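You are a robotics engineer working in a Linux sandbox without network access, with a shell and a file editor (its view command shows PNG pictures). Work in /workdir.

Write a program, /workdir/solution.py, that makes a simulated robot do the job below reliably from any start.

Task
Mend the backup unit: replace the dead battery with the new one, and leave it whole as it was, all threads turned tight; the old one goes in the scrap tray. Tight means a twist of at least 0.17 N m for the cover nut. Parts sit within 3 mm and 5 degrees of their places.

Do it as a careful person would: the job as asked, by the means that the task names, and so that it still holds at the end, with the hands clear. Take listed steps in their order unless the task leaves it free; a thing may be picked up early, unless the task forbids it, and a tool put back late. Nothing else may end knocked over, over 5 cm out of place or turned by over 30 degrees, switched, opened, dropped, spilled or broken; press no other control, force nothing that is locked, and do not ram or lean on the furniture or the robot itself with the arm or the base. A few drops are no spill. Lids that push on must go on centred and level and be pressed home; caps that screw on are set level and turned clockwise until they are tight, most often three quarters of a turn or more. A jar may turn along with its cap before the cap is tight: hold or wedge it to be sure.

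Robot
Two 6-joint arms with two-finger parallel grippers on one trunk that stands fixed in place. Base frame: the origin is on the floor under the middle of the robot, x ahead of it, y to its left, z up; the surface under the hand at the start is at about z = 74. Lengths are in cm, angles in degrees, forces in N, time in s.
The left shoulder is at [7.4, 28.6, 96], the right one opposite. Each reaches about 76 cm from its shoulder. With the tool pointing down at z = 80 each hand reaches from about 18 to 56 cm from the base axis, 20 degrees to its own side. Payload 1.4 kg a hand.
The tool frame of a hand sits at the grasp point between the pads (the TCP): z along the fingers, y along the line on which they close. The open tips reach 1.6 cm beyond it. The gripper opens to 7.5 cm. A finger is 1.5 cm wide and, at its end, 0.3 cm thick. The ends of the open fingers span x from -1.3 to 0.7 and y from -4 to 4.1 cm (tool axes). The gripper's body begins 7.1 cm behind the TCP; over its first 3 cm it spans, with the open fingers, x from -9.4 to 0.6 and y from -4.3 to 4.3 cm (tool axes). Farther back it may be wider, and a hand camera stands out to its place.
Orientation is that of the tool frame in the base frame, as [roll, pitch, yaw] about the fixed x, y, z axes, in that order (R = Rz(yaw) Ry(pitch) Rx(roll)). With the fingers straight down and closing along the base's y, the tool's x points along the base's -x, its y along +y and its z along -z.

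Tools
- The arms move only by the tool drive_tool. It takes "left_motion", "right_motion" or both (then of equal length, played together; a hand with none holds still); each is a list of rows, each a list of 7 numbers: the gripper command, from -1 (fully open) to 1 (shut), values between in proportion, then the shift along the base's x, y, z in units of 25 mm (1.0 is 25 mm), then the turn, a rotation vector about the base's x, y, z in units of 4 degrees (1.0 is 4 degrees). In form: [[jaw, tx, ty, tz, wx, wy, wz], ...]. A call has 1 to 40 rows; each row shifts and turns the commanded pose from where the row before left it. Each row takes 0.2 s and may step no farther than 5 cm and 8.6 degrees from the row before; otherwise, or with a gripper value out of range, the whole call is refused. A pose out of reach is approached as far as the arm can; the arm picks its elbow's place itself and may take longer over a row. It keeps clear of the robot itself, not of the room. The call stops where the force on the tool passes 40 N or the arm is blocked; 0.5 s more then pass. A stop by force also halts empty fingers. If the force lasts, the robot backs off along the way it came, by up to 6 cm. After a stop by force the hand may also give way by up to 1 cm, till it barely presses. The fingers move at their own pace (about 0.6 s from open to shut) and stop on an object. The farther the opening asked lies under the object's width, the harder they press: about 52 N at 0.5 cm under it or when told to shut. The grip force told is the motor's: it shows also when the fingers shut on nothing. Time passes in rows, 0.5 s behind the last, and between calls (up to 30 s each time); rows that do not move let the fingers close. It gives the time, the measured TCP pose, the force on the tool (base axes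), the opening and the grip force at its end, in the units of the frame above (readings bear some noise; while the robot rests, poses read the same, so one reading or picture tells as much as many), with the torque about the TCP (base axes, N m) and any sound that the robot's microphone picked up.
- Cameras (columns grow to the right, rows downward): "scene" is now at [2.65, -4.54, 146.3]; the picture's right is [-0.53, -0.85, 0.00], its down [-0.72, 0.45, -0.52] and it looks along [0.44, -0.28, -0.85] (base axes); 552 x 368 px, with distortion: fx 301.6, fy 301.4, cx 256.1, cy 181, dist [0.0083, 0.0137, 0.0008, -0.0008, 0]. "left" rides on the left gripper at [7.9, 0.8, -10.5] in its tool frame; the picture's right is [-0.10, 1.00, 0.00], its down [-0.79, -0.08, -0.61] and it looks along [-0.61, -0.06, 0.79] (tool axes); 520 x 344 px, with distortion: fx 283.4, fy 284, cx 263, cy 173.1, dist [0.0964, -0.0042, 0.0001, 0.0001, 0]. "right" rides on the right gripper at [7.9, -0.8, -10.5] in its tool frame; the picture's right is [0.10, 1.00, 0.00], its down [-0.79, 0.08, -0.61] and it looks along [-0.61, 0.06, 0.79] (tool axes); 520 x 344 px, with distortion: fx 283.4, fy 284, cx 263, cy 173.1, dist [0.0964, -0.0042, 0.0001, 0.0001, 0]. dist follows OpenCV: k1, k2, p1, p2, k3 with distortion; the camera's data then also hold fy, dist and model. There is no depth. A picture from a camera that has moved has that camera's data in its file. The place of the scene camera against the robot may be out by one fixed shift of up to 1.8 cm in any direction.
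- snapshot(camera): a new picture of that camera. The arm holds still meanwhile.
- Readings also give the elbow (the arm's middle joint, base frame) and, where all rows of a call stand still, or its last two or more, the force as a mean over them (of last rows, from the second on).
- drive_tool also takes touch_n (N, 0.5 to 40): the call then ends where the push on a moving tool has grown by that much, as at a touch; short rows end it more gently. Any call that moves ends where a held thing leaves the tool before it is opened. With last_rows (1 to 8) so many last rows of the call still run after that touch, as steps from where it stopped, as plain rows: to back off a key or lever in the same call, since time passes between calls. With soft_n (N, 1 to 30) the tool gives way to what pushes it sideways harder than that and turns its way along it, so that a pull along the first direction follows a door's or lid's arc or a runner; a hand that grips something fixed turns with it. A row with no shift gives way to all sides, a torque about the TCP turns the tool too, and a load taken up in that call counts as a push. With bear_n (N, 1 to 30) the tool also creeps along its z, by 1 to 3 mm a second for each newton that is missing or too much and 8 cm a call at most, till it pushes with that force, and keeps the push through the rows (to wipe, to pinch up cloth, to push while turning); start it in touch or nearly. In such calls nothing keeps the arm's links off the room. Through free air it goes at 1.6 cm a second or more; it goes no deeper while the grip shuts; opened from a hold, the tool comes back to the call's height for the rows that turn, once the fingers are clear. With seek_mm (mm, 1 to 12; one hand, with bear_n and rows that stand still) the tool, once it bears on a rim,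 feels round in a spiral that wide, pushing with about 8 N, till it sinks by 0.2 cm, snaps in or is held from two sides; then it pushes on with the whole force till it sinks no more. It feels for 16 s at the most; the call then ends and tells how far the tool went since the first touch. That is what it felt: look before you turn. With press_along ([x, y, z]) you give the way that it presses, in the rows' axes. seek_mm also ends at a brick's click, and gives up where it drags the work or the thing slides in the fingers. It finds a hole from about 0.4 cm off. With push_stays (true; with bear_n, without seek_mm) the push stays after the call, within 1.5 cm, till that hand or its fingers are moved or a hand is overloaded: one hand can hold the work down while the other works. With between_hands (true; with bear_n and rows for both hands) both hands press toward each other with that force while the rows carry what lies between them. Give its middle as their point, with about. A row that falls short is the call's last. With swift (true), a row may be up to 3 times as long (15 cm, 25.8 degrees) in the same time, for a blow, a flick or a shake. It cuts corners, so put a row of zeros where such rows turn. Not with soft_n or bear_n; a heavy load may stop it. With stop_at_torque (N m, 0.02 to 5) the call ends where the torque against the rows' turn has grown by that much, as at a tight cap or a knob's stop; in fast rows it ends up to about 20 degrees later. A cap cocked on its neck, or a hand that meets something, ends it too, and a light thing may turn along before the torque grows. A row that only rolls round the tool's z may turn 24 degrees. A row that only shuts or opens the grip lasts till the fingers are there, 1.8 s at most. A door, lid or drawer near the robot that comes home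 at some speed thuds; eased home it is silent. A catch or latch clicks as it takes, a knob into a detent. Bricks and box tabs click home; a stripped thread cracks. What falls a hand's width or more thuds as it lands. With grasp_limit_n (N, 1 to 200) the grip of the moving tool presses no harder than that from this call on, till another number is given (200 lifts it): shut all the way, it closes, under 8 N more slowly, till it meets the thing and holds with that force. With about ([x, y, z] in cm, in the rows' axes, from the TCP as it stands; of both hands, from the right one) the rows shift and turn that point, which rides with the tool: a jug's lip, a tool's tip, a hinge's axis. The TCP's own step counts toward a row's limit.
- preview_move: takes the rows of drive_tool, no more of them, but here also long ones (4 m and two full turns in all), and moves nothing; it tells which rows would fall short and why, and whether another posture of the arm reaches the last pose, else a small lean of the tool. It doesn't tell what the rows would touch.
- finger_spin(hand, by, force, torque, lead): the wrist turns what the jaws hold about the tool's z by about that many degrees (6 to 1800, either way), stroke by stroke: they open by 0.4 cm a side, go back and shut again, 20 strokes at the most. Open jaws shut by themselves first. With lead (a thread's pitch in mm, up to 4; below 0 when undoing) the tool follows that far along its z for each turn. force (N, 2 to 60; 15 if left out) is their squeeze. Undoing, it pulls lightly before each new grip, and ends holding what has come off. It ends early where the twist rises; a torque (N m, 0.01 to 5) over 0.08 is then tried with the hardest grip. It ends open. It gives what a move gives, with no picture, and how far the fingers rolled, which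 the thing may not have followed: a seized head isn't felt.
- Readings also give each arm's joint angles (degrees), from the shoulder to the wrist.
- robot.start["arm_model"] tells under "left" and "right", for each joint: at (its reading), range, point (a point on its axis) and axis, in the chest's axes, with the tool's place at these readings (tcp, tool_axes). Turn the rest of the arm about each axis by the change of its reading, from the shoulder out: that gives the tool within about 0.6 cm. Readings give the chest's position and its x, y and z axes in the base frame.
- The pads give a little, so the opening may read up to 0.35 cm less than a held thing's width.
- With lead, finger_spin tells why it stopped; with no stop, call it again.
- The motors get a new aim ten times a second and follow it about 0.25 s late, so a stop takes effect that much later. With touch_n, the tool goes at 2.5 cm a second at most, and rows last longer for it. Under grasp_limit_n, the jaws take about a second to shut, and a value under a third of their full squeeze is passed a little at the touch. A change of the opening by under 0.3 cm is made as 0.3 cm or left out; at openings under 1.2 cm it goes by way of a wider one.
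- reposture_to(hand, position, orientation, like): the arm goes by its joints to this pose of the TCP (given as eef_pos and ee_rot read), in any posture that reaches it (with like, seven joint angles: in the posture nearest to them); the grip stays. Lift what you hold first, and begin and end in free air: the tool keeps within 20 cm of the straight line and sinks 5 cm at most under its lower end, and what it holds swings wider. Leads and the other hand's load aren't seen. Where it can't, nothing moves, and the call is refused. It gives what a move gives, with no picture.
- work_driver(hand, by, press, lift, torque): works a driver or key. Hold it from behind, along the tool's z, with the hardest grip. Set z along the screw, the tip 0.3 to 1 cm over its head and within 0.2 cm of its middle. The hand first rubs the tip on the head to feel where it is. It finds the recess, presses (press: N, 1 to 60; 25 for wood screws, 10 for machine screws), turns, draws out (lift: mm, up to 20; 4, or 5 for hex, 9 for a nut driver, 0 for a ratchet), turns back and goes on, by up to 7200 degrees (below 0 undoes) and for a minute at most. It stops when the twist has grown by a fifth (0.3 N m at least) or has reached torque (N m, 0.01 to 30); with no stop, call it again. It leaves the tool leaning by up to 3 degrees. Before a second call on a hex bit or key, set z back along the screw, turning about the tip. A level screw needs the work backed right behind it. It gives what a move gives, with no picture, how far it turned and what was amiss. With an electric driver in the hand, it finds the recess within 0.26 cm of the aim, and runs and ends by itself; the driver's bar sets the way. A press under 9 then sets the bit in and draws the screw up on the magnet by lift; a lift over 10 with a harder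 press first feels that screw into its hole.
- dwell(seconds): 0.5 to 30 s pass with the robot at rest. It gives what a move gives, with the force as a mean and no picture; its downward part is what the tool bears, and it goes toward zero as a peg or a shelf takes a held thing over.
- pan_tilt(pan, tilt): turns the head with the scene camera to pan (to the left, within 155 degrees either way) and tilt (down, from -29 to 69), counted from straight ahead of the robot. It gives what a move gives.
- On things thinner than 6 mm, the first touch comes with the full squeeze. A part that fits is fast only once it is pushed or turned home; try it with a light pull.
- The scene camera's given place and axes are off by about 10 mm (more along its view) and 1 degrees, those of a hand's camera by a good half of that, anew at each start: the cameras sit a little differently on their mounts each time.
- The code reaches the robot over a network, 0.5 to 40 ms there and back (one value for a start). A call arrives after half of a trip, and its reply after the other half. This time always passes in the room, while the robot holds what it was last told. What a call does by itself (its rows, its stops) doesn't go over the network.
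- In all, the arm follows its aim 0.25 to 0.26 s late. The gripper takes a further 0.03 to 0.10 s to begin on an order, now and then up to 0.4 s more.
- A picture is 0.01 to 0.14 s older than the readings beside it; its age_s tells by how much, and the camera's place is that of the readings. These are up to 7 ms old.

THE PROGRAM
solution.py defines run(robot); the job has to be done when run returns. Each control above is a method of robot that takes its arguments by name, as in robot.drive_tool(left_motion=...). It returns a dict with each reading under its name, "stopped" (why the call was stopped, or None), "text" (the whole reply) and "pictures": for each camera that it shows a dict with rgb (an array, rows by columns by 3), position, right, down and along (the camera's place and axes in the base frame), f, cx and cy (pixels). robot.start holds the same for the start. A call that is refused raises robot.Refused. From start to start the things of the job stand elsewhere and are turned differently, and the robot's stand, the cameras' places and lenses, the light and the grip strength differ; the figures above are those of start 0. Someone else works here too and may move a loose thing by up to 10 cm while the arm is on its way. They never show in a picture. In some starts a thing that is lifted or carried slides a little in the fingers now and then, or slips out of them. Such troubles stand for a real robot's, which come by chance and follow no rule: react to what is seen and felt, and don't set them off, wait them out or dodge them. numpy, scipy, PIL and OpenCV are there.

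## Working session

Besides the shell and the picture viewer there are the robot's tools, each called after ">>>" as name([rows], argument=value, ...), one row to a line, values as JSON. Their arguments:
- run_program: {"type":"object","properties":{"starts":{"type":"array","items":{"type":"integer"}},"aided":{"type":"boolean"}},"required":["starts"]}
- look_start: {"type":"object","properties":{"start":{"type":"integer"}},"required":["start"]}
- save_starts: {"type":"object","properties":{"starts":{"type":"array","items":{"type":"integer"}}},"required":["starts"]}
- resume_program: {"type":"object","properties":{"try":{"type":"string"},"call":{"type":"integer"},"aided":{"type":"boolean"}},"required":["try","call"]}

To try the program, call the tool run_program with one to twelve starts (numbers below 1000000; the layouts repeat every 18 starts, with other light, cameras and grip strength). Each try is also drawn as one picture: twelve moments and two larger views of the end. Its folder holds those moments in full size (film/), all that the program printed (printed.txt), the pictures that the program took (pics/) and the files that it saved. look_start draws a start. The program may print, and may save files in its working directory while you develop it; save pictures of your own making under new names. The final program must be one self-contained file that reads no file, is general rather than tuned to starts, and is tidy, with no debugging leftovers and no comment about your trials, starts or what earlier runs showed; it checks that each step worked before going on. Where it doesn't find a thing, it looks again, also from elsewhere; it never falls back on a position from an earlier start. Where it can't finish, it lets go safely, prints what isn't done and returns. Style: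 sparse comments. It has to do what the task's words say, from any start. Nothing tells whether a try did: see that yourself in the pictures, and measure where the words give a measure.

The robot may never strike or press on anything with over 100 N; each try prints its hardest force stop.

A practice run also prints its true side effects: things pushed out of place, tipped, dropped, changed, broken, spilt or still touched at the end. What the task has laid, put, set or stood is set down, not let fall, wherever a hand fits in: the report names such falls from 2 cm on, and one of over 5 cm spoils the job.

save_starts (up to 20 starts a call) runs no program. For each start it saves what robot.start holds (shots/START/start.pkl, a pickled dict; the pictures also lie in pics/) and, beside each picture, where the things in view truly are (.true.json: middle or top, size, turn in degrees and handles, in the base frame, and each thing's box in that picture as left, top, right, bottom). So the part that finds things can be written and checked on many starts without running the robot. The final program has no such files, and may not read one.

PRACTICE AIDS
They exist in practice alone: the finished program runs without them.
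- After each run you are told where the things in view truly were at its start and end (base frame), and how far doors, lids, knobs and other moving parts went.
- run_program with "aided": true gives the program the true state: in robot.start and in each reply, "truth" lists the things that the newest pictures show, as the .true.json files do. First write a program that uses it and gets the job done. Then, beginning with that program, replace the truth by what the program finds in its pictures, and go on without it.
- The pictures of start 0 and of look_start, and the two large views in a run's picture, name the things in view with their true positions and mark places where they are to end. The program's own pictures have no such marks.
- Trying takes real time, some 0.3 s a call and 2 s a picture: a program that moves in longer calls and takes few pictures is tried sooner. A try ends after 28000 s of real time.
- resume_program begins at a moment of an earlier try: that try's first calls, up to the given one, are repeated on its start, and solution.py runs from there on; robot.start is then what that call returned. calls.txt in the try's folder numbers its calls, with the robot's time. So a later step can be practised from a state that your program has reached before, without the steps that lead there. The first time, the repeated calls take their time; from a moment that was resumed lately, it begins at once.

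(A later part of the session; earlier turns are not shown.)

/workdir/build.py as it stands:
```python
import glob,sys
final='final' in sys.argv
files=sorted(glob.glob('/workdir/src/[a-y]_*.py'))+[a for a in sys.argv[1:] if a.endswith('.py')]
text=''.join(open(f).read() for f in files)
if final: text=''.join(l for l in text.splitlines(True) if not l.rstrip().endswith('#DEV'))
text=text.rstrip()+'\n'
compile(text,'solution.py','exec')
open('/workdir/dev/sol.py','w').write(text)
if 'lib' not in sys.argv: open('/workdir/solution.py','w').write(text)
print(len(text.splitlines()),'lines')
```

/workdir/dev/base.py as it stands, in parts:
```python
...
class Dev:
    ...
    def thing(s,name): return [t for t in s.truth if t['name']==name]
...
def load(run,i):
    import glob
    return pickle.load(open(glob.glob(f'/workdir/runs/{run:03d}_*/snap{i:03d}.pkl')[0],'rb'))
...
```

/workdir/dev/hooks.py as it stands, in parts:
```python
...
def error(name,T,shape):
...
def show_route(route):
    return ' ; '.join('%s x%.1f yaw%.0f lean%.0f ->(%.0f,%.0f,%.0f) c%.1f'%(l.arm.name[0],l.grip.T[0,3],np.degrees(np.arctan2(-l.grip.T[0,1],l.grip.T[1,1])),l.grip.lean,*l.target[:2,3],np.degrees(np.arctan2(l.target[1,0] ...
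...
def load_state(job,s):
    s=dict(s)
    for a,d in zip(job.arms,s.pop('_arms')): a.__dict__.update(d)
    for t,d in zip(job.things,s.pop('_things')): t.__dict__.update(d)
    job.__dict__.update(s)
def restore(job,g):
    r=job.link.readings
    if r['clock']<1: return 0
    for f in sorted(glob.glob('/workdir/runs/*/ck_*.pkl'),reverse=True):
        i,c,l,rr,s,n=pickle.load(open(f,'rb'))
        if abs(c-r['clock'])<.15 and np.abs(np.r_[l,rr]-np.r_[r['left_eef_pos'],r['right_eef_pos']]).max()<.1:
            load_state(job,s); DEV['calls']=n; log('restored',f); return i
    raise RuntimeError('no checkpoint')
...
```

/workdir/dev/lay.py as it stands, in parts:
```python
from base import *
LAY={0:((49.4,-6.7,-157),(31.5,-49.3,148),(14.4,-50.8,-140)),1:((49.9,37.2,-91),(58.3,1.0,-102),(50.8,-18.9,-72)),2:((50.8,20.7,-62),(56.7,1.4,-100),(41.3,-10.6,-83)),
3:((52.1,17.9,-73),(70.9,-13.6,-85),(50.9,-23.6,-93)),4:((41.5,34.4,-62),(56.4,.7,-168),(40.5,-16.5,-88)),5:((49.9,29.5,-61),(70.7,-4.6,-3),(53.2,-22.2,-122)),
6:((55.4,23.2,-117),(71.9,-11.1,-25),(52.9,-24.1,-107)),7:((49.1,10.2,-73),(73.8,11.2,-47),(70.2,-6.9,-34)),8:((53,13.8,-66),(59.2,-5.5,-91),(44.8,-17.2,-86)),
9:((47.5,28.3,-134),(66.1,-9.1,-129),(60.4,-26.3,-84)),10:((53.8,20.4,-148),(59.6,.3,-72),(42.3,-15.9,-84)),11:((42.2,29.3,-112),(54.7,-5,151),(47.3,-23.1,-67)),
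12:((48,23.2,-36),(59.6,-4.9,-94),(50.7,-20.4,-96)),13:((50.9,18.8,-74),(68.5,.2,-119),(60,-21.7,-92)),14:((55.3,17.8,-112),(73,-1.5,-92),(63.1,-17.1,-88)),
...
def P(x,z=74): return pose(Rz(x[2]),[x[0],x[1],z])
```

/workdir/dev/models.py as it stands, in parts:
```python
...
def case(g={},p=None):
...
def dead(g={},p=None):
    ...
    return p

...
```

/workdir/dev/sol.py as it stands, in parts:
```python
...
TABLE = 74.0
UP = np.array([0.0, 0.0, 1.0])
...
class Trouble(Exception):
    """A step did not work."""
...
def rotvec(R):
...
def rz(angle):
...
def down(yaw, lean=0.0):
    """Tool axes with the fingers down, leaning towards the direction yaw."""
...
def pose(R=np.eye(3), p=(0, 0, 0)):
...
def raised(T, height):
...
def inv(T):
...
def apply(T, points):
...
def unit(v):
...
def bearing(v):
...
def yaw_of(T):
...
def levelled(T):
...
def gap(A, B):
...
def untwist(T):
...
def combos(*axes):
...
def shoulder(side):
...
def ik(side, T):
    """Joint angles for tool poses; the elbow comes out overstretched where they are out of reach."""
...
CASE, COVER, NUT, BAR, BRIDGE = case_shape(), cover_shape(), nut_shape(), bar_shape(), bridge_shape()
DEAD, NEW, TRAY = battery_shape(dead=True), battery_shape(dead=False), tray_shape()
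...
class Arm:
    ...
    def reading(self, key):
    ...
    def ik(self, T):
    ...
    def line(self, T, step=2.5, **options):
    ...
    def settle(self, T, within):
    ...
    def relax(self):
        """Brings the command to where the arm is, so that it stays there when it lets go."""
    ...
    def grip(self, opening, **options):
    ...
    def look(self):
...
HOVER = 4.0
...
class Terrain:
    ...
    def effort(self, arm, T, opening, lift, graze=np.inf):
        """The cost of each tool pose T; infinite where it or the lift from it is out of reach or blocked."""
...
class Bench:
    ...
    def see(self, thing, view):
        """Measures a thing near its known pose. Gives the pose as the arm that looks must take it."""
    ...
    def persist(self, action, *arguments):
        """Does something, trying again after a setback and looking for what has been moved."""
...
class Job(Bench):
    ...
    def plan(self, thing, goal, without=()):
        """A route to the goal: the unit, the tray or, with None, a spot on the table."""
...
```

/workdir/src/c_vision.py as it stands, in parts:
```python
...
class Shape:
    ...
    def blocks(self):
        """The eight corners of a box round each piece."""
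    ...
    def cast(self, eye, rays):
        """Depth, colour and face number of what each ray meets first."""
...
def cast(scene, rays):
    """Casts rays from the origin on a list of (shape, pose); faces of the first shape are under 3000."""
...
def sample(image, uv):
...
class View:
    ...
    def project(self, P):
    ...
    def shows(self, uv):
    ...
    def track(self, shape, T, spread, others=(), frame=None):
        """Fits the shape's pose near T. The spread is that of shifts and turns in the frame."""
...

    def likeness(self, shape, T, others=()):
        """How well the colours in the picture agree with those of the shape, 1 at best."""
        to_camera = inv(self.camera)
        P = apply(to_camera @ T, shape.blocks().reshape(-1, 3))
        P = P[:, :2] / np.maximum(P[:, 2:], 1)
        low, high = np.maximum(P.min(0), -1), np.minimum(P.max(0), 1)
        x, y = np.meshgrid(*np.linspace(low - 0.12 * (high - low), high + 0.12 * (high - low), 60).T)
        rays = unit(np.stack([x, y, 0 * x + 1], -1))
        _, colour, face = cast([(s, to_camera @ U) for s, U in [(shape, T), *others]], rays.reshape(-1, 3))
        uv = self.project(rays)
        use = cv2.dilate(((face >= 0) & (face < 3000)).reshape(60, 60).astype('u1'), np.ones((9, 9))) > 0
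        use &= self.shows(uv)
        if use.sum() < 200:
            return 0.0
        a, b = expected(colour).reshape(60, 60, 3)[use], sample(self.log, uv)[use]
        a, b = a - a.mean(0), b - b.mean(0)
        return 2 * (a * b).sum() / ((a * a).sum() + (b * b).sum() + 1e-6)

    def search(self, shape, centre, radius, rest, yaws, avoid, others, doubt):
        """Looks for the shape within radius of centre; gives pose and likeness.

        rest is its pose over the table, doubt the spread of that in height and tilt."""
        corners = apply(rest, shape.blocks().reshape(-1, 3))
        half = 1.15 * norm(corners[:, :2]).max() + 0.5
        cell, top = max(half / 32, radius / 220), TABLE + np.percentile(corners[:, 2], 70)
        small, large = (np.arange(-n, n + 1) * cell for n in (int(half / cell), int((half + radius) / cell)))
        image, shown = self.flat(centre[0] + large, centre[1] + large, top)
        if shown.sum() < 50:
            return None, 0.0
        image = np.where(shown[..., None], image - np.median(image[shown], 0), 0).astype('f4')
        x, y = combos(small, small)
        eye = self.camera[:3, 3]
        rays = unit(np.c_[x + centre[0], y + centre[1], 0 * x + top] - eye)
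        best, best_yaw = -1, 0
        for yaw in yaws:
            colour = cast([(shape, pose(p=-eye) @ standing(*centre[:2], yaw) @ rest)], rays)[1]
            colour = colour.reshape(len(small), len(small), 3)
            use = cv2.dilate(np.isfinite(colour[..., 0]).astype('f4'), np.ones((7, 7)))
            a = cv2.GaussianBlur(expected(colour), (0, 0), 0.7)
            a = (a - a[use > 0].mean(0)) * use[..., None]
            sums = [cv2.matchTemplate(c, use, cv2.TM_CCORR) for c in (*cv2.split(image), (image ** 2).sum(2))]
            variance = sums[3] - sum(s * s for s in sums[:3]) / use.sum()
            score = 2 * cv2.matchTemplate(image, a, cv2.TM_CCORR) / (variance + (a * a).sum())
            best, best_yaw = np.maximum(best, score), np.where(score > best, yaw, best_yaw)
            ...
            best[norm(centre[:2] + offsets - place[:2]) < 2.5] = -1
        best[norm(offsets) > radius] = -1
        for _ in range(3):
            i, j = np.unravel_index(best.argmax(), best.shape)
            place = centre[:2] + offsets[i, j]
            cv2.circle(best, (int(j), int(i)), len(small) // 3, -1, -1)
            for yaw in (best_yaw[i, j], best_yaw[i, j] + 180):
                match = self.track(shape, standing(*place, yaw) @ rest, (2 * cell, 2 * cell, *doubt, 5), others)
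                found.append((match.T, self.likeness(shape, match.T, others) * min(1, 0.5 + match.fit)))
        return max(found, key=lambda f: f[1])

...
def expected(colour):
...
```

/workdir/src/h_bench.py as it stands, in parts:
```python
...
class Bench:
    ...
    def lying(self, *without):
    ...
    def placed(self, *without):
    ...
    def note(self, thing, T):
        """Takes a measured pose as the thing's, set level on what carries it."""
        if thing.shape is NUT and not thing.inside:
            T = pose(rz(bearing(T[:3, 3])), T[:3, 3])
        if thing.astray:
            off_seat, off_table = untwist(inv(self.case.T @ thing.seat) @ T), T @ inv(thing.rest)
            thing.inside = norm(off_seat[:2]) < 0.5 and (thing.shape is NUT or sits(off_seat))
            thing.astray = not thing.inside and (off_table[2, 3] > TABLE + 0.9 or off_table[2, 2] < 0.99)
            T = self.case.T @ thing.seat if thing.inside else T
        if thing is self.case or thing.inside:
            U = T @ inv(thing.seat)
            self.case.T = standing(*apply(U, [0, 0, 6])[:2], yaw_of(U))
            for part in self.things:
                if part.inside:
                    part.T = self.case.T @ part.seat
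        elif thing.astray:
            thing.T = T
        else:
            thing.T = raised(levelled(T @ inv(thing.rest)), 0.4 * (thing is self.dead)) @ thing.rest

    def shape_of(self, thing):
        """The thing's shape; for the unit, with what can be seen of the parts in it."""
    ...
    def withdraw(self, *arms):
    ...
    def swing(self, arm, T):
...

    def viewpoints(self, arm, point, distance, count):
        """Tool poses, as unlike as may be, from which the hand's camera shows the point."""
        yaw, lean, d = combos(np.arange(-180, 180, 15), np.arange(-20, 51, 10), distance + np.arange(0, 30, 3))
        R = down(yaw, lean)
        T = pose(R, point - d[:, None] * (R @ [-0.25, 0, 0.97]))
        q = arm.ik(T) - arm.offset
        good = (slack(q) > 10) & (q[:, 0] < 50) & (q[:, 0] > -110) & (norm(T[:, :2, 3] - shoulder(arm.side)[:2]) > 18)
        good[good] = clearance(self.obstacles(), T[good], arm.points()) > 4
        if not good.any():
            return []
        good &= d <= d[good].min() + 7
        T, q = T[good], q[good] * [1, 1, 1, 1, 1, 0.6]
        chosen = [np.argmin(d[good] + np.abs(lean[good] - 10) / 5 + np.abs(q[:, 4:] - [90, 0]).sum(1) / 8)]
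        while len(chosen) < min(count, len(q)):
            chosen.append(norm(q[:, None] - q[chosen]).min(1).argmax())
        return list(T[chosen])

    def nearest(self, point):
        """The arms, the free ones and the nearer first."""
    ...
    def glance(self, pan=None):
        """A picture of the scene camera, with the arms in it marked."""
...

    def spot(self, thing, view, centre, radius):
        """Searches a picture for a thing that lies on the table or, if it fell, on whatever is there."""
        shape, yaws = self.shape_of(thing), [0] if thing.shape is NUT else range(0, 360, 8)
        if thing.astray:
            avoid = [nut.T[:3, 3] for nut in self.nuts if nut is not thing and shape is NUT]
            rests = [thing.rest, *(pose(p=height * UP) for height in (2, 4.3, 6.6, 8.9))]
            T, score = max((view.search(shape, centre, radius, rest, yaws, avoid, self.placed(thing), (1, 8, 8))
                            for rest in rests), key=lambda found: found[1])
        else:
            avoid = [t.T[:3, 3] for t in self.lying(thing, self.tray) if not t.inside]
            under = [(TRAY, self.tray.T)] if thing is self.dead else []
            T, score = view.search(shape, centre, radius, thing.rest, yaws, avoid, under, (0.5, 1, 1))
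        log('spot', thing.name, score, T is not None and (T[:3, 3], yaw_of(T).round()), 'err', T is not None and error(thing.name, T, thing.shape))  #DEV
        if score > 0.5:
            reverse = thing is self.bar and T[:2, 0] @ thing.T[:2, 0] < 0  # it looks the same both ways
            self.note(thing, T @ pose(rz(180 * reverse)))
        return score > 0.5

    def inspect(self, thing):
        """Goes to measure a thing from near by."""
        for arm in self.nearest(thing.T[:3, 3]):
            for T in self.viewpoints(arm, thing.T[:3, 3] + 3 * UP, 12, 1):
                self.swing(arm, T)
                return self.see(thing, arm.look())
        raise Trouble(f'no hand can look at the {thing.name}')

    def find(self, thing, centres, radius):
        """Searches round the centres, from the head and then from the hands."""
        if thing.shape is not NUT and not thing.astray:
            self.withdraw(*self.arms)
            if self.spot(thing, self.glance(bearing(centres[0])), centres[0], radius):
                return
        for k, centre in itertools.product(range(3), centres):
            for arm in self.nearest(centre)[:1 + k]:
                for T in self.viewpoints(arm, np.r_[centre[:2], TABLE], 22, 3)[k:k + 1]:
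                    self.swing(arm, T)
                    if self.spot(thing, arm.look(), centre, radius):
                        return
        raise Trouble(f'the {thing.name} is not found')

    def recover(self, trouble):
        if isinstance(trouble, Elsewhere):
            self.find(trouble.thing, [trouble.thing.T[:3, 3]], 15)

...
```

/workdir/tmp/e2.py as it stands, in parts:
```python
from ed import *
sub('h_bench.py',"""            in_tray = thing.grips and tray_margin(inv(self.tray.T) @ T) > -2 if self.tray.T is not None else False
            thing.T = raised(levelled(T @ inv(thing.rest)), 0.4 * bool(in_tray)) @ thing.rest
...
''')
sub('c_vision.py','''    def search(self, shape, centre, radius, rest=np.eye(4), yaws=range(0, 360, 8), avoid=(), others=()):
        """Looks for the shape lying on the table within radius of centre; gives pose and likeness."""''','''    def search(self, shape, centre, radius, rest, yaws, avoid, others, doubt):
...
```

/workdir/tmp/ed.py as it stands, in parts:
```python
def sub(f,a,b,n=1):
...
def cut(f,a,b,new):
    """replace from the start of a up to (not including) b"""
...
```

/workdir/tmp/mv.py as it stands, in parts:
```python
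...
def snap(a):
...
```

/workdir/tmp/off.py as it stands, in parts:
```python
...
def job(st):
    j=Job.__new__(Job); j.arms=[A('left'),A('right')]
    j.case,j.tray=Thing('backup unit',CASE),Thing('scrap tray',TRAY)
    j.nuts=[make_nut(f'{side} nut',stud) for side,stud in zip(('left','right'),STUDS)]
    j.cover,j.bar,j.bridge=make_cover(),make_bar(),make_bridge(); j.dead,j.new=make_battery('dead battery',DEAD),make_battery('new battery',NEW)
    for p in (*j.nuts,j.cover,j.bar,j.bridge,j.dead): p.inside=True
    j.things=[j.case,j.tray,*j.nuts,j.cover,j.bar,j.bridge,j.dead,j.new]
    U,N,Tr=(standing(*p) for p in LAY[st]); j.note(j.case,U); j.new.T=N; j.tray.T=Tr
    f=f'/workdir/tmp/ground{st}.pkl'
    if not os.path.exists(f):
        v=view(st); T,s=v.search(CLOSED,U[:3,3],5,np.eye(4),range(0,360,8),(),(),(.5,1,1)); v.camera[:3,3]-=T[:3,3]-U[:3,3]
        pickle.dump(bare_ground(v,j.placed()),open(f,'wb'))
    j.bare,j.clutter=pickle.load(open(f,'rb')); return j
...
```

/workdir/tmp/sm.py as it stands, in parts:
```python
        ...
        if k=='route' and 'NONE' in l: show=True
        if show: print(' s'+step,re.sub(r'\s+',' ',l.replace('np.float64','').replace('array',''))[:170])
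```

```bash
cd /workdir/tmp; cat > e3.py <<'EOF'
from ed import *
cut('c_vision.py',"    def likeness(self, shape, T, others=()):","    def search(",'''    def likeness(self, shape, T, others=(), alone=False):
        """How well the picture's colours agree with the shape's, 1 at best; alone: beyond what the others explain."""
        scene = [(s, inv(self.camera) @ U) for s, U in [(shape, T), *others]]
        P = apply(scene[0][1], shape.blocks().reshape(-1, 3))
        P = P[:, :2] / np.maximum(P[:, 2:], 1)
        low, high = np.maximum(P.min(0), -1), np.minimum(P.max(0), 1)
        x, y = np.meshgrid(*np.linspace(low - 0.12 * (high - low), high + 0.12 * (high - low), 60).T)
        rays = unit(np.stack([x, y, 0 * x + 1], -1))
        _, colour, face = cast(scene, rays.reshape(-1, 3))
        uv = self.project(rays)
        use = cv2.dilate(((face >= 0) & (face < 3000)).reshape(60, 60).astype('u1'), np.ones((9, 9))) > 0
        use &= self.shows(uv)
        if use.sum() < 200:
            return 0.0

        def agreement(colour):
            a, b = expected(colour[use.ravel()]), sample(self.log, uv)[use]
            a, b = a - a.mean(0), b - b.mean(0)
            return 2 * (a * b).sum() / ((a * a).sum() + (b * b).sum() + 1e-6)

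        without = max(0, agreement(cast(scene[1:], rays.reshape(-1, 3))[1])) if alone else 0
        return (agreement(colour) - without) / (1 - without)

''')
sub('c_vision.py',"found.append((match.T, self.likeness(shape, match.T, others) * min(1, 0.5 + match.fit)))","found.append((match.T, self.likeness(shape, match.T, others, True) * min(1, 0.5 + match.fit)))")
cut('h_bench.py',"    def spot(self, thing, view, centre, radius):","    def inspect(",'''    def spot(self, thing, view, centre, radius):
        """Searches a picture for a thing that lies on the table."""
        avoid = [t.T[:3, 3] for t in self.lying(thing, self.tray) if not t.inside]
        under = [(TRAY, self.tray.T)] if thing is self.dead else []
        T, score = view.search(self.shape_of(thing), centre, radius, thing.rest, avoid, under, (0.5, 1, 1))
        log('spot', thing.name, score, T is not None and (T[:3, 3], yaw_of(T).round()), 'err', T is not None and error(thing.name, T, thing.shape))  #DEV
        if score > 0.5:
            self.note(thing, T)
        return score > 0.5

    def spot_fallen(self, thing, views):
        """Searches pictures for a thing that may lie anyhow; takes the pose that they all bear out best."""
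        def support(T):
            matches = [view.track(thing.shape, T, (0.4, 0.4, 0.4, 3, 3, 3), others) for view in views]
            return np.mean([m.fit * view.likeness(thing.shape, m.T, others, True) for view, m in zip(views, matches)])

        others, over_seat = self.placed(thing), raised(self.case.T @ thing.seat, 1)
        avoid = [nut.T[:3, 3] for nut in self.nuts if nut is not thing and thing.shape is NUT]
        rests = [thing.rest, *(pose(p=height * UP) for height in (2, 4.3, 6.6, 8.9))]
        poses = [view.track(thing.shape, over_seat, (1, 1, 1, 8, 8, 8), others, raised(over_seat, 2)).T for view in views]
        poses += [view.search(thing.shape, thing.T[:3, 3], 18, rest, avoid, others, (1, 8, 8))[0]
                  for view in views for rest in rests]
        score, T = max(((support(T), T) for T in poses if T is not None), key=lambda f: f[0], default=(0, None))
        log('fallen', thing.name, score, T is not None and (T[:3, 3], rotvec(T[:3, :3]), untwist(inv(self.case.T @ thing.seat) @ T), error(thing.name, T, thing.shape)))  #DEV
        if score > 0.15:
            self.note(thing, T)
        return score > 0.15

''')
sub('c_vision.py',"def search(self, shape, centre, radius, rest, yaws, avoid, others, doubt):","def search(self, shape, centre, radius, rest, avoid, others, doubt):")
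sub('c_vision.py',"        for yaw in yaws:\n            colour = cast","        for yaw in range(0, 360, 8) if half > 3 else [0]:\n            colour = cast")
sub('h_bench.py',"""        if thing.shape is NUT and not thing.inside:
            T = pose(rz(bearing(T[:3, 3])), T[:3, 3])
""","""        if thing.shape is NUT and not thing.inside:
            T = pose(rz(bearing(T[:3, 3])), T[:3, 3])
        if thing is self.bar and T[:2, 0] @ thing.T[:2, 0] < 0:  # it looks the same both ways
            T = T @ pose(rz(180))
""")
cut('h_bench.py',"    def find(self, thing, centres, radius):","    def recover(",'''    def views(self, centre, count):
        """Goes to look at a place from the hands, steeply first."""
        steep = [(arm, T) for arm in self.nearest(centre) for T in self.viewpoints(arm, np.r_[centre[:2], TABLE], 22, 3, 20)]
        any_way = [(arm, T) for arm in self.nearest(centre) for T in self.viewpoints(arm, np.r_[centre[:2], TABLE], 22, 3)]
        for arm, T in (steep + any_way)[:count]:
            self.swing(arm, T)
            yield arm.look()

    def find(self, thing, centres, radius):
        """Searches round the centres, from the head and then from the hands."""
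        if thing.astray and self.spot_fallen(thing, list(self.views(centres[0], 3))):
            return
        if thing.shape is not NUT:
            self.withdraw(*self.arms)
            if self.spot(thing, self.glance(bearing(centres[0])), centres[0], radius):
                return
        for count, centre in itertools.product((1, 7), centres):
            if any(self.spot(thing, view, centre, radius) for view in self.views(centre, count)):
                return
        raise Trouble(f'the {thing.name} is not found')

''')
sub('h_bench.py',"def viewpoints(self, arm, point, distance, count):","def viewpoints(self, arm, point, distance, count, most_lean=50):")
sub('h_bench.py',"np.arange(-20, 51, 10), distance","np.arange(-20, most_lean + 1, 10), distance")
sub('off.py' if 0 else '/workdir/tmp/off.py',"np.eye(4),range(0,360,8),(),()","np.eye(4),(),()")
EOF
python e3.py; cd ..; python build.py; cd tmp;  cat > t25.py <<'EOF'
from off import *
sol.log=lambda *a:print(*a)
j=job(7)
i,c,l,rr,s,n=pickle.load(open('/workdir/runs/029_start25/ck_07.pkl','rb'))
load_state(j,s)
for ks in ((44,45,46),(46,47,48)):
    vs=[snap(f'29:25:{k}') for k in ks]; DEV['truth']=vs[0].e['truth']
    j.dead.inside=False; j.dead.astray=True; j.dead.T=levelled(j.case.T@j.dead.seat@pose(p=(1,1.5,0)))
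    t=time.time(); r=j.spot_fallen(j.dead,vs); print(r,j.dead.inside,j.dead.astray,untwist(inv(j.case.T@j.dead.seat)@j.dead.T),time.time()-t)
    print(show_route(j.plan(j.dead,j.tray)))
for a in j.arms:
    a.link=type('L',(),{'readings':{a.name+'_width':7.5}})
    for T in j.viewpoints(a,np.r_[j.dead.T[:2,3],TABLE],22,3,20): print(a.name,T[:3,3],T[:3,2])
EOF
python t25.py
```

```text
2044 lines
fallen dead battery 0.4053610090915026 (array([46.92, 10.32, 75.9 ]), array([  8.98,  12.61, -71.24]), array([-0.7 , -0.04,  1.1 , -0.2 , 14.5 ,  0.81]), array([ 0.14,  0.05, -0.09,  0.34]))
True False True [-0.7  -0.04  1.1  -0.2  14.5   0.81] 28.669142961502075
route dead battery l x-3.0 yaw-0 lean20 ->(28,23,0) c21.5 ; r x0.0 yaw-0 lean55 ->(71,-7,47) c21.5
l x-3.0 yaw-0 lean20 ->(28,23,0) c21.5 ; r x0.0 yaw-0 lean55 ->(71,-7,47) c21.5
fallen dead battery 0.4049169273393178 (array([47.05, 10.29, 75.93]), array([  8.43,  13.2 , -71.89]), array([-0.64,  0.08,  1.13, -0.94, 14.62,  0.15]), array([ 0.3 ,  0.03, -0.06, -0.42]))
True False True [-0.64  0.08  1.13 -0.94 14.62  0.15] 26.943934679031372
route dead battery l x-3.0 yaw-0 lean20 ->(28,23,0) c21.6 ; r x0.0 yaw-0 lean55 ->(71,-7,47) c21.6
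l x-3.0 yaw-0 lean20 ->(28,23,0) c21.6 ; r x0.0 yaw-0 lean55 ->(71,-7,47) c21.6
left [39.15 14.85 94.06] [ 0.15 -0.09 -0.98]
left [47.05 12.42 95.93] [-0.   -0.34 -0.94]
left [44.95  9.08 98.93] [ 0.3   0.17 -0.94]
right [40.6   3.84 94.06] [ 0.12  0.12 -0.98]
right [35.83 -0.93 97.13] [ 0.24  0.24 -0.94]
right [47.05 -5.57 97.13] [ 0.    0.34 -0.94]
```

>>> resume_program(try="029_start25", call=286, aided=true)

```text
start 25: the program ran to its end; ended at 1118 s after 328 calls; force stops 0; side effects: none; picture: runs/030_start25/film.png
truly, at the start (base frame, cm): backup unit case middle [49.1, 10.2, 78.9], turned -73.0 degrees; new battery middle [73.8, 11.2, 76.8], turned -47.0 degrees; backup unit cover middle [49.1, 10.2, 81.5], turned -73.0 degrees; cover nut middle [44.0, 16.1, 83.6], turned -73.0 degrees; cover nut middle [48.3, 2.4, 83.6], turned -73.0 degrees; scrap tray top [70.2, -7.0, 74.4], turned -34.0 degrees
truly, at the end (base frame, cm): backup unit case middle [49.1, 10.2, 78.9], turned -73.0 degrees; backup unit cover middle [49.0, 10.2, 81.5], turned -73.0 degrees; cover nut middle [44.0, 16.1, 83.6], turned -3.0 degrees; cover nut middle [48.3, 2.4, 83.6], turned -56.0 degrees; dead battery middle [70.1, -7.9, 77.2], turned -153.0 degrees; scrap tray top [70.2, -7.0, 74.4], turned -34.0 degrees; screen cloth middle [16.2, 59.0, 74.3], its own corners [[17.2, 44.7, 74.3], [30.3, 59.4, 74.3], [15.5, 72.7, 74.3], [2.4, 57.9, 74.3]], 100% lying open; screwdriver middle [36.4, 74.2, 75.1], turned -135.0 degrees; charger box middle [3.5, -79.2, 75.8], turned -131.0 degrees
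The battery is replaced and the unit is closed.
```

```bash
cd /workdir; python tmp/sm.py 030_start25; grep -E "route|fallen|above|seat " runs/030_start25/log.txt | cut -c1-200
```

```text
## 030_start25
 s 286 504 restored /workdir/runs/029_start25/ck_07.pkl
 s7 293 523 STOPPED stopped in row 11 (right hand): the held thing left the tool; the commanded pose is now the measured one
 s7 294 523 DROPPED dead battery [ 1.33 1.45 9.45 3.93 -3.58 0.53]
 s7 296 525 TROUBLE the dead battery is not where it was
 s8 336 632 gauge new battery fit 0.59 195 in tool [ 0.15 0. 0.28 0.22 -3.82 0.17] width 4.29 [94.5 80.81 80.53]
 s8 338 634 gauge new battery fit 0.54 185 in tool [-0. 0. 0. 0.13 -0.03 -0.06] width 4.29 [79.09 68.71 68.7 ]
 s10 385 692 gauge clamp bar fit 0.72 232 in tool [ 0.13 0. -0.03 0.09 -3.01 0.05] width 5.50 [146.6 126.7 127.55]
 s12 444 776 rubbed [ 0.07 -0.09 0.59 -0.24 -0.21 0.02] [ 6.9 -1.7 -0.6]
 s12 496 902 do 2047.66 True False [-0.06 0.07 -0.03 -0.07 0.92 -0. ] [-0.3 -0.1 0.5] [ 0.11 0.16 -0.04] 2.18
 s12 501 909 do 2200.76 False True [ 0.06 -0.01 -0.11 0.13 0.24 -0.01] [0.3 0.2 3.7] [-0.02 0.2 0.41] 2.15
 s13 604 1104 do 2168.73 True False [ 0.12 -0.17 -0.02 -0.22 0.08 -0.01] [-0.3 0.6 0. ] [ 0.04 -0.04 -0.07] 2.15
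 s13 609 1110 do 2230.76 False True [-0.01 0.05 -0.08 -0.26 0.14 -0.01] [-6. -0.2 0.8] [ 0.16 -0.19 0.51] 2.22
286 504 route dead battery r x-1.5 yaw180 lean48 ->(69,-8,-153) c10.6
303 544 fallen dead battery 0.19 (array([47.11,  9.79, 75.67]), array([  6.96,   9.42, -72.04]), array([-0.1 ,  0.07,  0.87,  0.02, 10.95,  0.38]), array([ 0.16,  0.09, -0.18,  0.73]))
303 544 route dead battery r x3.0 yaw180 lean40 ->(71,-8,-153) c16.0
322 610 route new battery l x0.0 yaw-0 lean20 ->(47,10,-73) c2.0
342 637 above new battery 0 (0, 0) [-0.01  0.01  2.02  0.18  0.17  0.05]
350 646 seat new battery 0.59 [-0.03 -0.05 -0.02 -0.4   0.37 -0.26]
350 646 route contact bridge l x0.0 yaw90 lean16 ->(52,11,-73) c2.0
366 667 above contact bridge 0 (0, 0) [-0.09  0.07  1.12 -0.36  0.78  0.02]
375 676 seat contact bridge 0.91 [ 0.    0.03  0.16  1.51 -0.03 -0.06]
375 676 route clamp bar l x0.0 yaw90 lean16 ->(46,9,-72) c2.0
391 698 above clamp bar 0 (0, 0) [ 0.08 -0.01  4.41 -0.35  0.46 -0.01]
399 708 seat clamp bar 0.81 [-0.05 -0.01  0.02  2.37  0.5   0.27]
399 708 route cover l x0.0 yaw-0 lean24 ->(49,10,-72) c2.3
419 743 above cover 0 (0, 0) [ 0.03 -0.08  1.95  0.07  0.37 -0.17]
427 752 seat cover 0.99 [ 0.01 -0.    0.   -0.02 -0.05 -0.01]
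442 771 above left nut 0 (0, 0) [-0.14  0.02  1.49 -0.2   0.56  0.11]
505 913 seat left nut 0.93 [ 0.07  0.04  0.04 -0.48 -0.07 -0.1 ]
521 933 above right nut 0 (0, 0) [-0.23  0.01  1.22  0.09  0.26 -0.17]
613 1114 seat right nut 0.87 [-0.01  0.07  0.07  0.    0.3  -0.02]
```

```bash
cd /workdir/tmp; grep -n "DROPPED" -A14 ../runs/030_start25/log.txt | cut -c1-160; python mv.py 3 1 30:25:2 30:25:3 30:25:4
```

```text
12:294 523 DROPPED dead battery [ 1.33  1.45  9.45  3.93 -3.58  0.53]
13-296 525 TROUBLE the dead battery is not where it was
14-297 530 travel right 0 0 [-55.  -5.  92.  75.  90.   0.] miss [ 0.26 -0.14  0.39  0.03  0.14 -0.08]
15-298 534 travel left 0 0 [22. 24. 85. 62. 88. -8.] miss [-0.49  0.94 -0.92  0.17 -0.92 -1.16]
16-299 534 snap 2 left
17-300 538 travel left 0 0 [ 9. 36. 68. 73. 70. 99.] miss [-0.36  0.89 -0.91 -0.17  0.31 -0.85]
18-301 538 snap 3 left
19-302 544 travel left 0 0 [ 38.  38.  66.  74. 109. -97.] miss [-0.55  1.78 -2.34  1.54  0.19 -0.69]
20-303 544 snap 4 left
21-303 544 fallen dead battery 0.19 (array([47.11,  9.79, 75.67]), array([  6.96,   9.42, -72.04]), array([-0.1 ,  0.07,  0.87,  0.02, 10.95,  0.38]), array([ 0
22-303 544 route dead battery r x3.0 yaw180 lean40 ->(71,-8,-153) c16.0
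23-305 580 travel left 0 0 [-55.  -5.  92.  75.  90.   0.] miss [ 0.48  0.95 -0.45 -0.67 -0.27 -0.32]
24-306 589 travel right 0 2 [ 31.  57.  59.  47.  41. -69.] miss [ 0.21 -0.91  1.7  -1.81  0.22  0.1 ]
25-307 589 snap 5 right
26-307 589 see dead battery 1 fit 0.61 182 like 0.77 [-0.21  0.12  0.18  0.02  0.93 -0.01] err [-0.    0.2  -0.    0.55]
```

View /workdir/tmp/a.png

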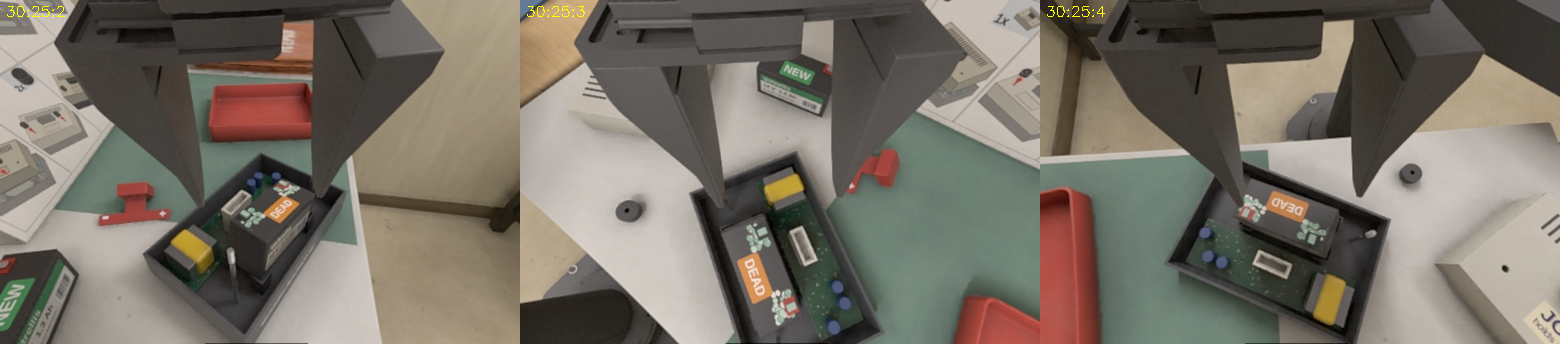

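```bash
cd /workdir; sed -i 's/score > 0.15/score > 0.12/' src/h_bench.py; grep -E "push|see new|TROUBLE|STOPPED|route" runs/029_start32/log.txt | sed 's/np.float64//g; s/array//g' | cut -c1-210 | head -60; cat tmp/lay.py | head -30
```

```text
46 79 see new battery 0.40 fit 0.85 418 like 0.79 [ 0.73 -0.08  0.04 -0.13  0.75 -0.4 ] err [0.32 0.37 0.04 0.55]
46 79 route new battery NONE
46 79 route new battery NONE
46 79 push right [74.18 -8.7  78.99] [72.65 -4.47 78.99] [  17.   77.   45.    8.   72. -104.] expect [72.59  1.25] -93.20
49 88 see new battery 0.40 fit 0.86 123 like 0.74 [-0.02  0.07  0.06  0.21 -0.14  0.13] err [0.26 0.42 0.05 0.69]
51 93 pushed [ 0.35 -1.    0.08 -0.77 -0.07 -1.26] [-9.5 -5.7 -0.3]
58 112 see new battery 0.40 fit 0.87 425 like 0.83 [ 0.76 -0.39  0.16  0.24  0.48 -3.09] err [0.35 0.22 0.16 0.85]
58 112 route new battery NONE
58 112 route new battery NONE
58 112 push right [70.8  -6.64 78.99] [70.02  2.32 78.99] [  19.   69.   61.    1.   69. -107.] expect [74.48  6.75] -120.29
61 125 STOPPED stopped in row 6 (right hand): the arm was blocked; the commanded pose is now the measured one
62 126 STOPPED stopped in row 3 (right hand): the arm was blocked; the commanded pose is now the measured one
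64 131 see new battery 0.40 fit 0.89 205 like 0.70 [-0.14  0.24  0.03 -0.1  -0.03 -0.75] err [0.19 0.48 0.03 0.1 ]
67 140 pushed [ 0.07 -0.96 -1.   -0.99  1.18 -1.13] [-15.8  -9.3   3.7]
74 160 see new battery 0.40 fit 0.92 398 like 0.83 [ 0.36 -0.66  0.08  0.16  1.02  2.6 ] err [ 0.32  0.2   0.08 -0.44]
74 160 route new battery NONE
74 160 route new battery NONE
74 160 push left [75.75 13.98 78.8 ] [72.11  5.75 78.8 ] [  9.  85.  30.  10.  60. -69.] expect [72.84 -0.23] -108.06
77 168 see new battery 0.40 fit 0.85 413 like 0.79 [-0.1  -0.09  0.16  0.    0.43  0.12] err [ 0.19  0.12  0.16 -0.32]
82 178 pushed [ 0.27  1.27 -0.42  1.06  0.08  1.59] [10.3 -0.3 -2.7]
88 194 see new battery 0.40 fit 0.86 420 like 0.81 [ 1.1   0.63  0.12 -0.23  0.6   4.27] err [ 0.38  0.23  0.12 -0.66]
88 194 route new battery NONE
88 194 route new battery NONE
88 194 push left [75.75  7.7  78.6 ] [74.56  3.36 78.6 ] [ 14.  87.  33.  -5.  61. -63.] expect [72.92 -1.94] -107.37
92 206 see new battery 0.40 fit 0.81 401 like 0.75 [ 0.07 -0.04  0.3  -0.04 -0.47  0.5 ] err [ 0.39  0.18  0.3  -0.16]
94 211 pushed [ 0.62  1.48  0.16  0.79 -0.38  1.84] [-1.8  2.9  2.5]
100 226 see new battery 0.40 fit 0.86 417 like 0.80 [ 0.66  0.58  0.06 -0.08  0.55  3.17] err [0.28 0.2  0.06 0.3 ]
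100 226 route new battery NONE
100 226 route new battery NONE
100 226 push right [70.5  -8.68 78.99] [70.16 -4.19 78.99] [ 17.  70.  54.   7.  68. -68.] expect [74.1   0.68] -112.32
103 234 see new battery 0.40 fit 0.91 199 like 0.78 [-0.03  0.12  0.07 -0.26  0.04  0.3 ] err [0.23 0.33 0.07 0.6 ]
105 240 pushed [ 0.2  -1.04 -0.53 -0.96  0.76 -1.32] [-16.8  -8.5   3.3]
111 255 see new battery 0.40 fit 0.91 399 like 0.82 [ 0.13 -0.43  0.13  0.01  0.97  2.93] err [ 0.44  0.28  0.13 -0.09]
111 255 route new battery NONE
111 255 route new battery NONE
111 255 push right [72.71 -7.36 78.8 ] [72.53 -0.86 78.8 ] [ 20.  73.  62. -15.  80. -96.] expect [74.35  4.85] -112.23
114 265 STOPPED stopped in row 6 (right hand): the arm was blocked; the commanded pose is now the measured one
116 269 see new battery 0.40 fit 0.88 140 like 0.74 [-0.12  0.08  0.12  0.02 -0.14  0.18] err [0.26 0.36 0.12 0.09]
118 276 pushed [ 0.19 -0.99 -0.61 -1.01  0.4  -1.63] [-8.4 -6.4  3. ]
124 293 see new battery 0.40 fit 0.93 403 like 0.83 [ 1.11 -0.9   0.18 -0.19  0.86  5.09] err [ 0.36  0.24  0.18 -0.96]
124 293 route new battery NONE
124 293 route new battery NONE
124 293 TROUBLE the new battery is out of reach
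124 293 route new battery NONE
124 293 route new battery NONE
124 293 TROUBLE the new battery is out of reach
124 293 route new battery NONE
124 293 route new battery NONE
124 293 TROUBLE the new battery is out of reach
124 293 route new battery NONE
124 293 route new battery NONE
124 293 TROUBLE the new battery is out of reach
124 293 route new battery NONE
124 293 route new battery NONE
124 293 TROUBLE the new battery is out of reach
124 293 route new battery NONE
124 293 route new battery NONE
124 293 TROUBLE the new battery is out of reachcat: tmp/lay.py: No such file or directory
```

View /workdir/runs/029_start32/film.png

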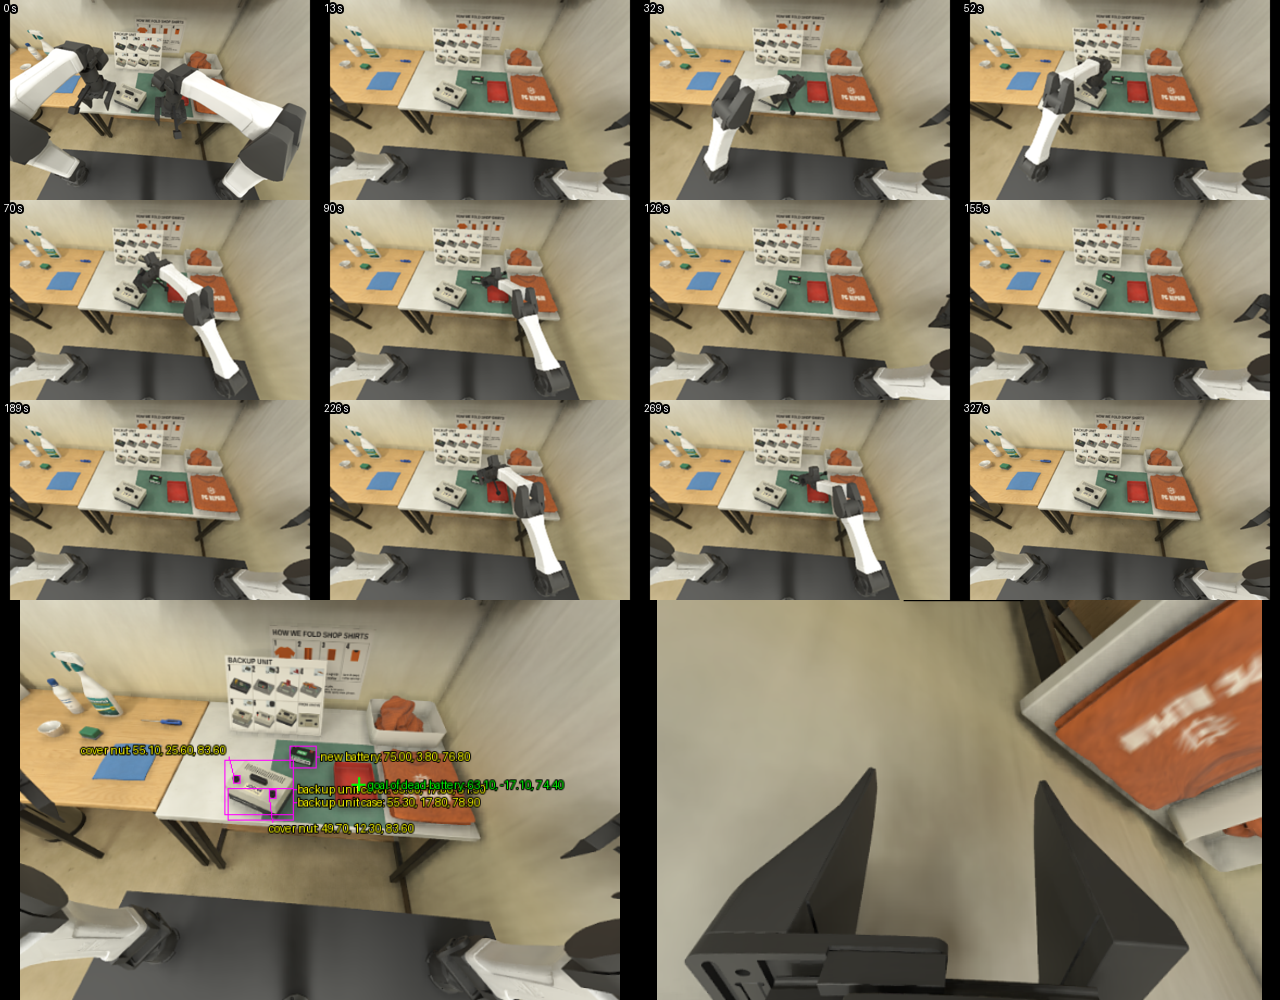

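```bash
cd /workdir; grep -n "=== STEP" runs/029_start32/log.txt; cat dev/lay.py | head -30; cat > tmp/x_drag.py <<'EOF'


def drag(self, press, length, opening=0):
    battery, terrain = self.new, self.terrain(self.new)
    found = []
    x, y, turn, lean = combos((-3.6, 3.6, -2.5, 2.5), (-1, 0), np.arange(-30, 31, 10), (30, 40, 48, 55, 60, 65))
    tips = apply(battery.T, np.c_[x, y, 0 * x + 5.2])
    for arm in self.arms:
        way = unit((shoulder(arm.side) - tips) * [1, 1, 0])
        R = down(bearing(-way) + turn, lean)
        T = pose(R, tips - R @ [0.6, 0, 1.6])
        cost = terrain.effort(arm, T, opening, HOVER) + (3.6 - np.abs(x)) + np.abs(y) + abs(turn) / 30
        i = cost.argmin()
        found.append((cost[i], arm, T[i], way[i], (x[i], y[i], turn[i], lean[i])))
    cost, arm, T, way, info = min(found, key=lambda f: f[0])
    log('drag', arm.name, cost, info, arm.ik(T).round(), battery.T[:3, 3], yaw_of(battery.T))
    old = battery.T
    arm.grip(opening)
    self.swing(arm, raised(T, HOVER))
    T = self.see(battery, arm.look()) @ inv(old) @ T
    arm.settle(raised(T, 0.5), 0.3)
    arm.line(T, step=0.3, push=press / 2)
    log('touch', gap(T, arm.T), arm.reading('contact_force'))
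    arm.line(T, step=0.3, push=press)
    log('press', gap(T, arm.T), arm.reading('contact_force'))
    arm.look()
    E = pose(p=length * way) @ T
    arm.line(E, step=0.4, push=press)
    log('dragged', gap(E, arm.T), arm.reading('contact_force'))
    arm.look()
    arm.relax()
    arm.line(raised(arm.T, HOVER + 1), step=1)
    arm.grip(7.5)
    self.persist(self.inspect, battery)
    log('result', battery.T[:3, 3], yaw_of(battery.T), gap(old, battery.T))


def run(robot):
    job = Job(robot)
    restore(job, globals())
    drag(job, 5, 4)
    drag(job, 9, 4)
    log(show_route(job.plan(job.new, job.case)))
EOF
python build.py tmp/x_drag.py
```

```text
1:0 0 === STEP 0 find the things cpu 0
69:46 79 === STEP 1 bring the new battery within reach cpu 11
from base import *
LAY={0:((49.4,-6.7,-157),(31.5,-49.3,148),(14.4,-50.8,-140)),1:((49.9,37.2,-91),(58.3,1.0,-102),(50.8,-18.9,-72)),2:((50.8,20.7,-62),(56.7,1.4,-100),(41.3,-10.6,-83)),
3:((52.1,17.9,-73),(70.9,-13.6,-85),(50.9,-23.6,-93)),4:((41.5,34.4,-62),(56.4,.7,-168),(40.5,-16.5,-88)),5:((49.9,29.5,-61),(70.7,-4.6,-3),(53.2,-22.2,-122)),
6:((55.4,23.2,-117),(71.9,-11.1,-25),(52.9,-24.1,-107)),7:((49.1,10.2,-73),(73.8,11.2,-47),(70.2,-6.9,-34)),8:((53,13.8,-66),(59.2,-5.5,-91),(44.8,-17.2,-86)),
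9:((47.5,28.3,-134),(66.1,-9.1,-129),(60.4,-26.3,-84)),10:((53.8,20.4,-148),(59.6,.3,-72),(42.3,-15.9,-84)),11:((42.2,29.3,-112),(54.7,-5,151),(47.3,-23.1,-67)),
12:((48,23.2,-36),(59.6,-4.9,-94),(50.7,-20.4,-96)),13:((50.9,18.8,-74),(68.5,.2,-119),(60,-21.7,-92)),14:((55.3,17.8,-112),(73,-1.5,-92),(63.1,-17.1,-88)),
15:((46.5,18.6,-97),(69.4,9.7,-44),(66.8,-13,-50)),16:((48.7,30.8,-122),(63.7,-7.1,-77),(47.1,-17.4,-99)),17:((52.5,19.7,-72),(71.9,-8.2,147),(53.6,-26.1,-88))}
def P(x,z=74): return pose(Rz(x[2]),[x[0],x[1],z])
2087 lines
```

>>> resume_program(try="029_start32", call=46, aided=true)

```text
start 32: the program ran to its end; ended at 118 s after 28 calls; force stops 0; side effects: none; picture: runs/031_start32/film.png
truly, at the start (base frame, cm): backup unit case middle [55.3, 17.8, 78.9], turned -112.0 degrees; new battery middle [73.0, -1.5, 76.8], turned -92.0 degrees; backup unit cover middle [55.3, 17.8, 81.5], turned -112.0 degrees; cover nut middle [55.1, 25.6, 83.6], turned -112.0 degrees; cover nut middle [49.7, 12.3, 83.6], turned -112.0 degrees; scrap tray top [63.1, -17.1, 74.4], turned -88.0 degrees
truly, at the end (base frame, cm): backup unit case middle [55.3, 17.8, 78.9], turned -112.0 degrees; new battery middle [73.0, -1.5, 76.8], turned -92.0 degrees; backup unit cover middle [55.3, 17.8, 81.5], turned -112.0 degrees; cover nut middle [55.1, 25.6, 83.6], turned -112.0 degrees; cover nut middle [49.7, 12.3, 83.6], turned -112.0 degrees; scrap tray top [63.1, -17.1, 74.4], turned -88.0 degrees; scrap tray middle [63.1, -17.1, 75.7], turned -88.0 degrees; folded orange t-shirt middle [65.7, -42.7, 76.9], turned -89.0 degrees; folded orange t-shirt middle [67.5, -43.4, 74.9], turned -91.0 degrees; backup unit leaflet middle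 [100.5, 17.3, 87.3], turned -90.0 degrees
```

```bash
cd /workdir; sed 's/np.float64//g; s/array//g' runs/031_start32/log.txt | cut -c1-200; cd tmp; python mv.py 3 1 31:32:0 31:32:1 31:32:2 31:32:4 31:32:5 31:32:6
```

```text
46 79 restored /workdir/runs/029_start32/ck_01.pkl
46 79 drag right 2.17 ((3.6), np.int64(0), np.int64(-20), np.int64(65)) [ 26.  76.  46.  -4. 113.  11.] [73.29 -1.13 74.  ] -91.45
48 82 travel right 0 0 [ 26.  71.  45.   1. 113.  11.] miss [ 0.04  0.17  0.2  -0.25  0.29 -0.23]
49 82 snap 0 right
49 82 see new battery 0.40 fit 0.83 193 like 0.77 [ 0.05 -0.12  0.23  0.08  0.21  0.33] err [0.34 0.24 0.23 0.89]
51 86 touch [-0.07 -0.05 -0.06 -0.03  0.24 -0.06] [-4.2 -2.   4.7]
52 87 press [-0.09 -0.04 -0.25 -0.06  0.4   0.19] [-1.6 -0.5  5.7]
53 87 snap 1 right
54 92 dragged [-2.36 -1.07 -4.71 -3.27  7.68  0.23] [ 7.   2.  -1.7]
55 92 snap 2 right
59 98 travel right 1 0 [21. 66. 41. 33. 84. -7.] miss [-0.05 -0.39  0.94 -0.77 -0.19  0.17]
60 98 snap 3 right
60 98 see new battery 0.40 fit 0.86 421 like 0.80 [ 0.04  0.14  0.04  0.04  0.93 -0.06] err [0.42 0.39 0.04 0.83]
60 98 result [73.38 -1.11 74.  ] -91.17 [0.09 0.02 0.   0.   0.   0.28]
60 98 drag right 2.21 ((3.6), np.int64(0), np.int64(-20), np.int64(65)) [ 26.  76.  45.  -4. 113.  11.] [73.38 -1.11 74.  ] -91.17
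62 101 travel right 0 0 [ 26.  72.  44.   1. 113.  11.] miss [-0.04 -0.2   1.14 -0.4  -0.53 -0.31]
63 101 snap 4 right
63 101 see new battery 0.40 fit 0.85 199 like 0.76 [ 0.07 -0.06  0.41  0.25  0.12  0.19] err [0.45 0.32 0.41 1.03]
65 105 touch [-0.19  0.   -0.44 -0.25  0.6   0.11] [-8.1 -2.4  8.2]
66 106 press [-0.28 -0.08 -0.47 -0.35  1.31  0.08] [0.8 1.3 5.4]
67 106 snap 5 right
68 111 dragged [-2.93 -1.43 -5.38 -4.31  9.24 -0.01] [7.2 2.9 0.9]
69 111 snap 6 right
73 118 travel right 1 0 [21. 66. 40. 34. 84. -6.] miss [-0.01 -0.38  0.85 -0.88 -0.07  0.24]
74 118 snap 7 right
74 118 see new battery 0.40 fit 0.84 422 like 0.80 [-0.01  0.18  0.08  0.1   1.03 -0.08] err [0.49 0.51 0.08 0.95]
74 118 result [73.44 -0.99 74.  ] -91.05 [0.06 0.12 0.   0.   0.   0.12]
74 118 route new battery NONE
74 118 NONE
```

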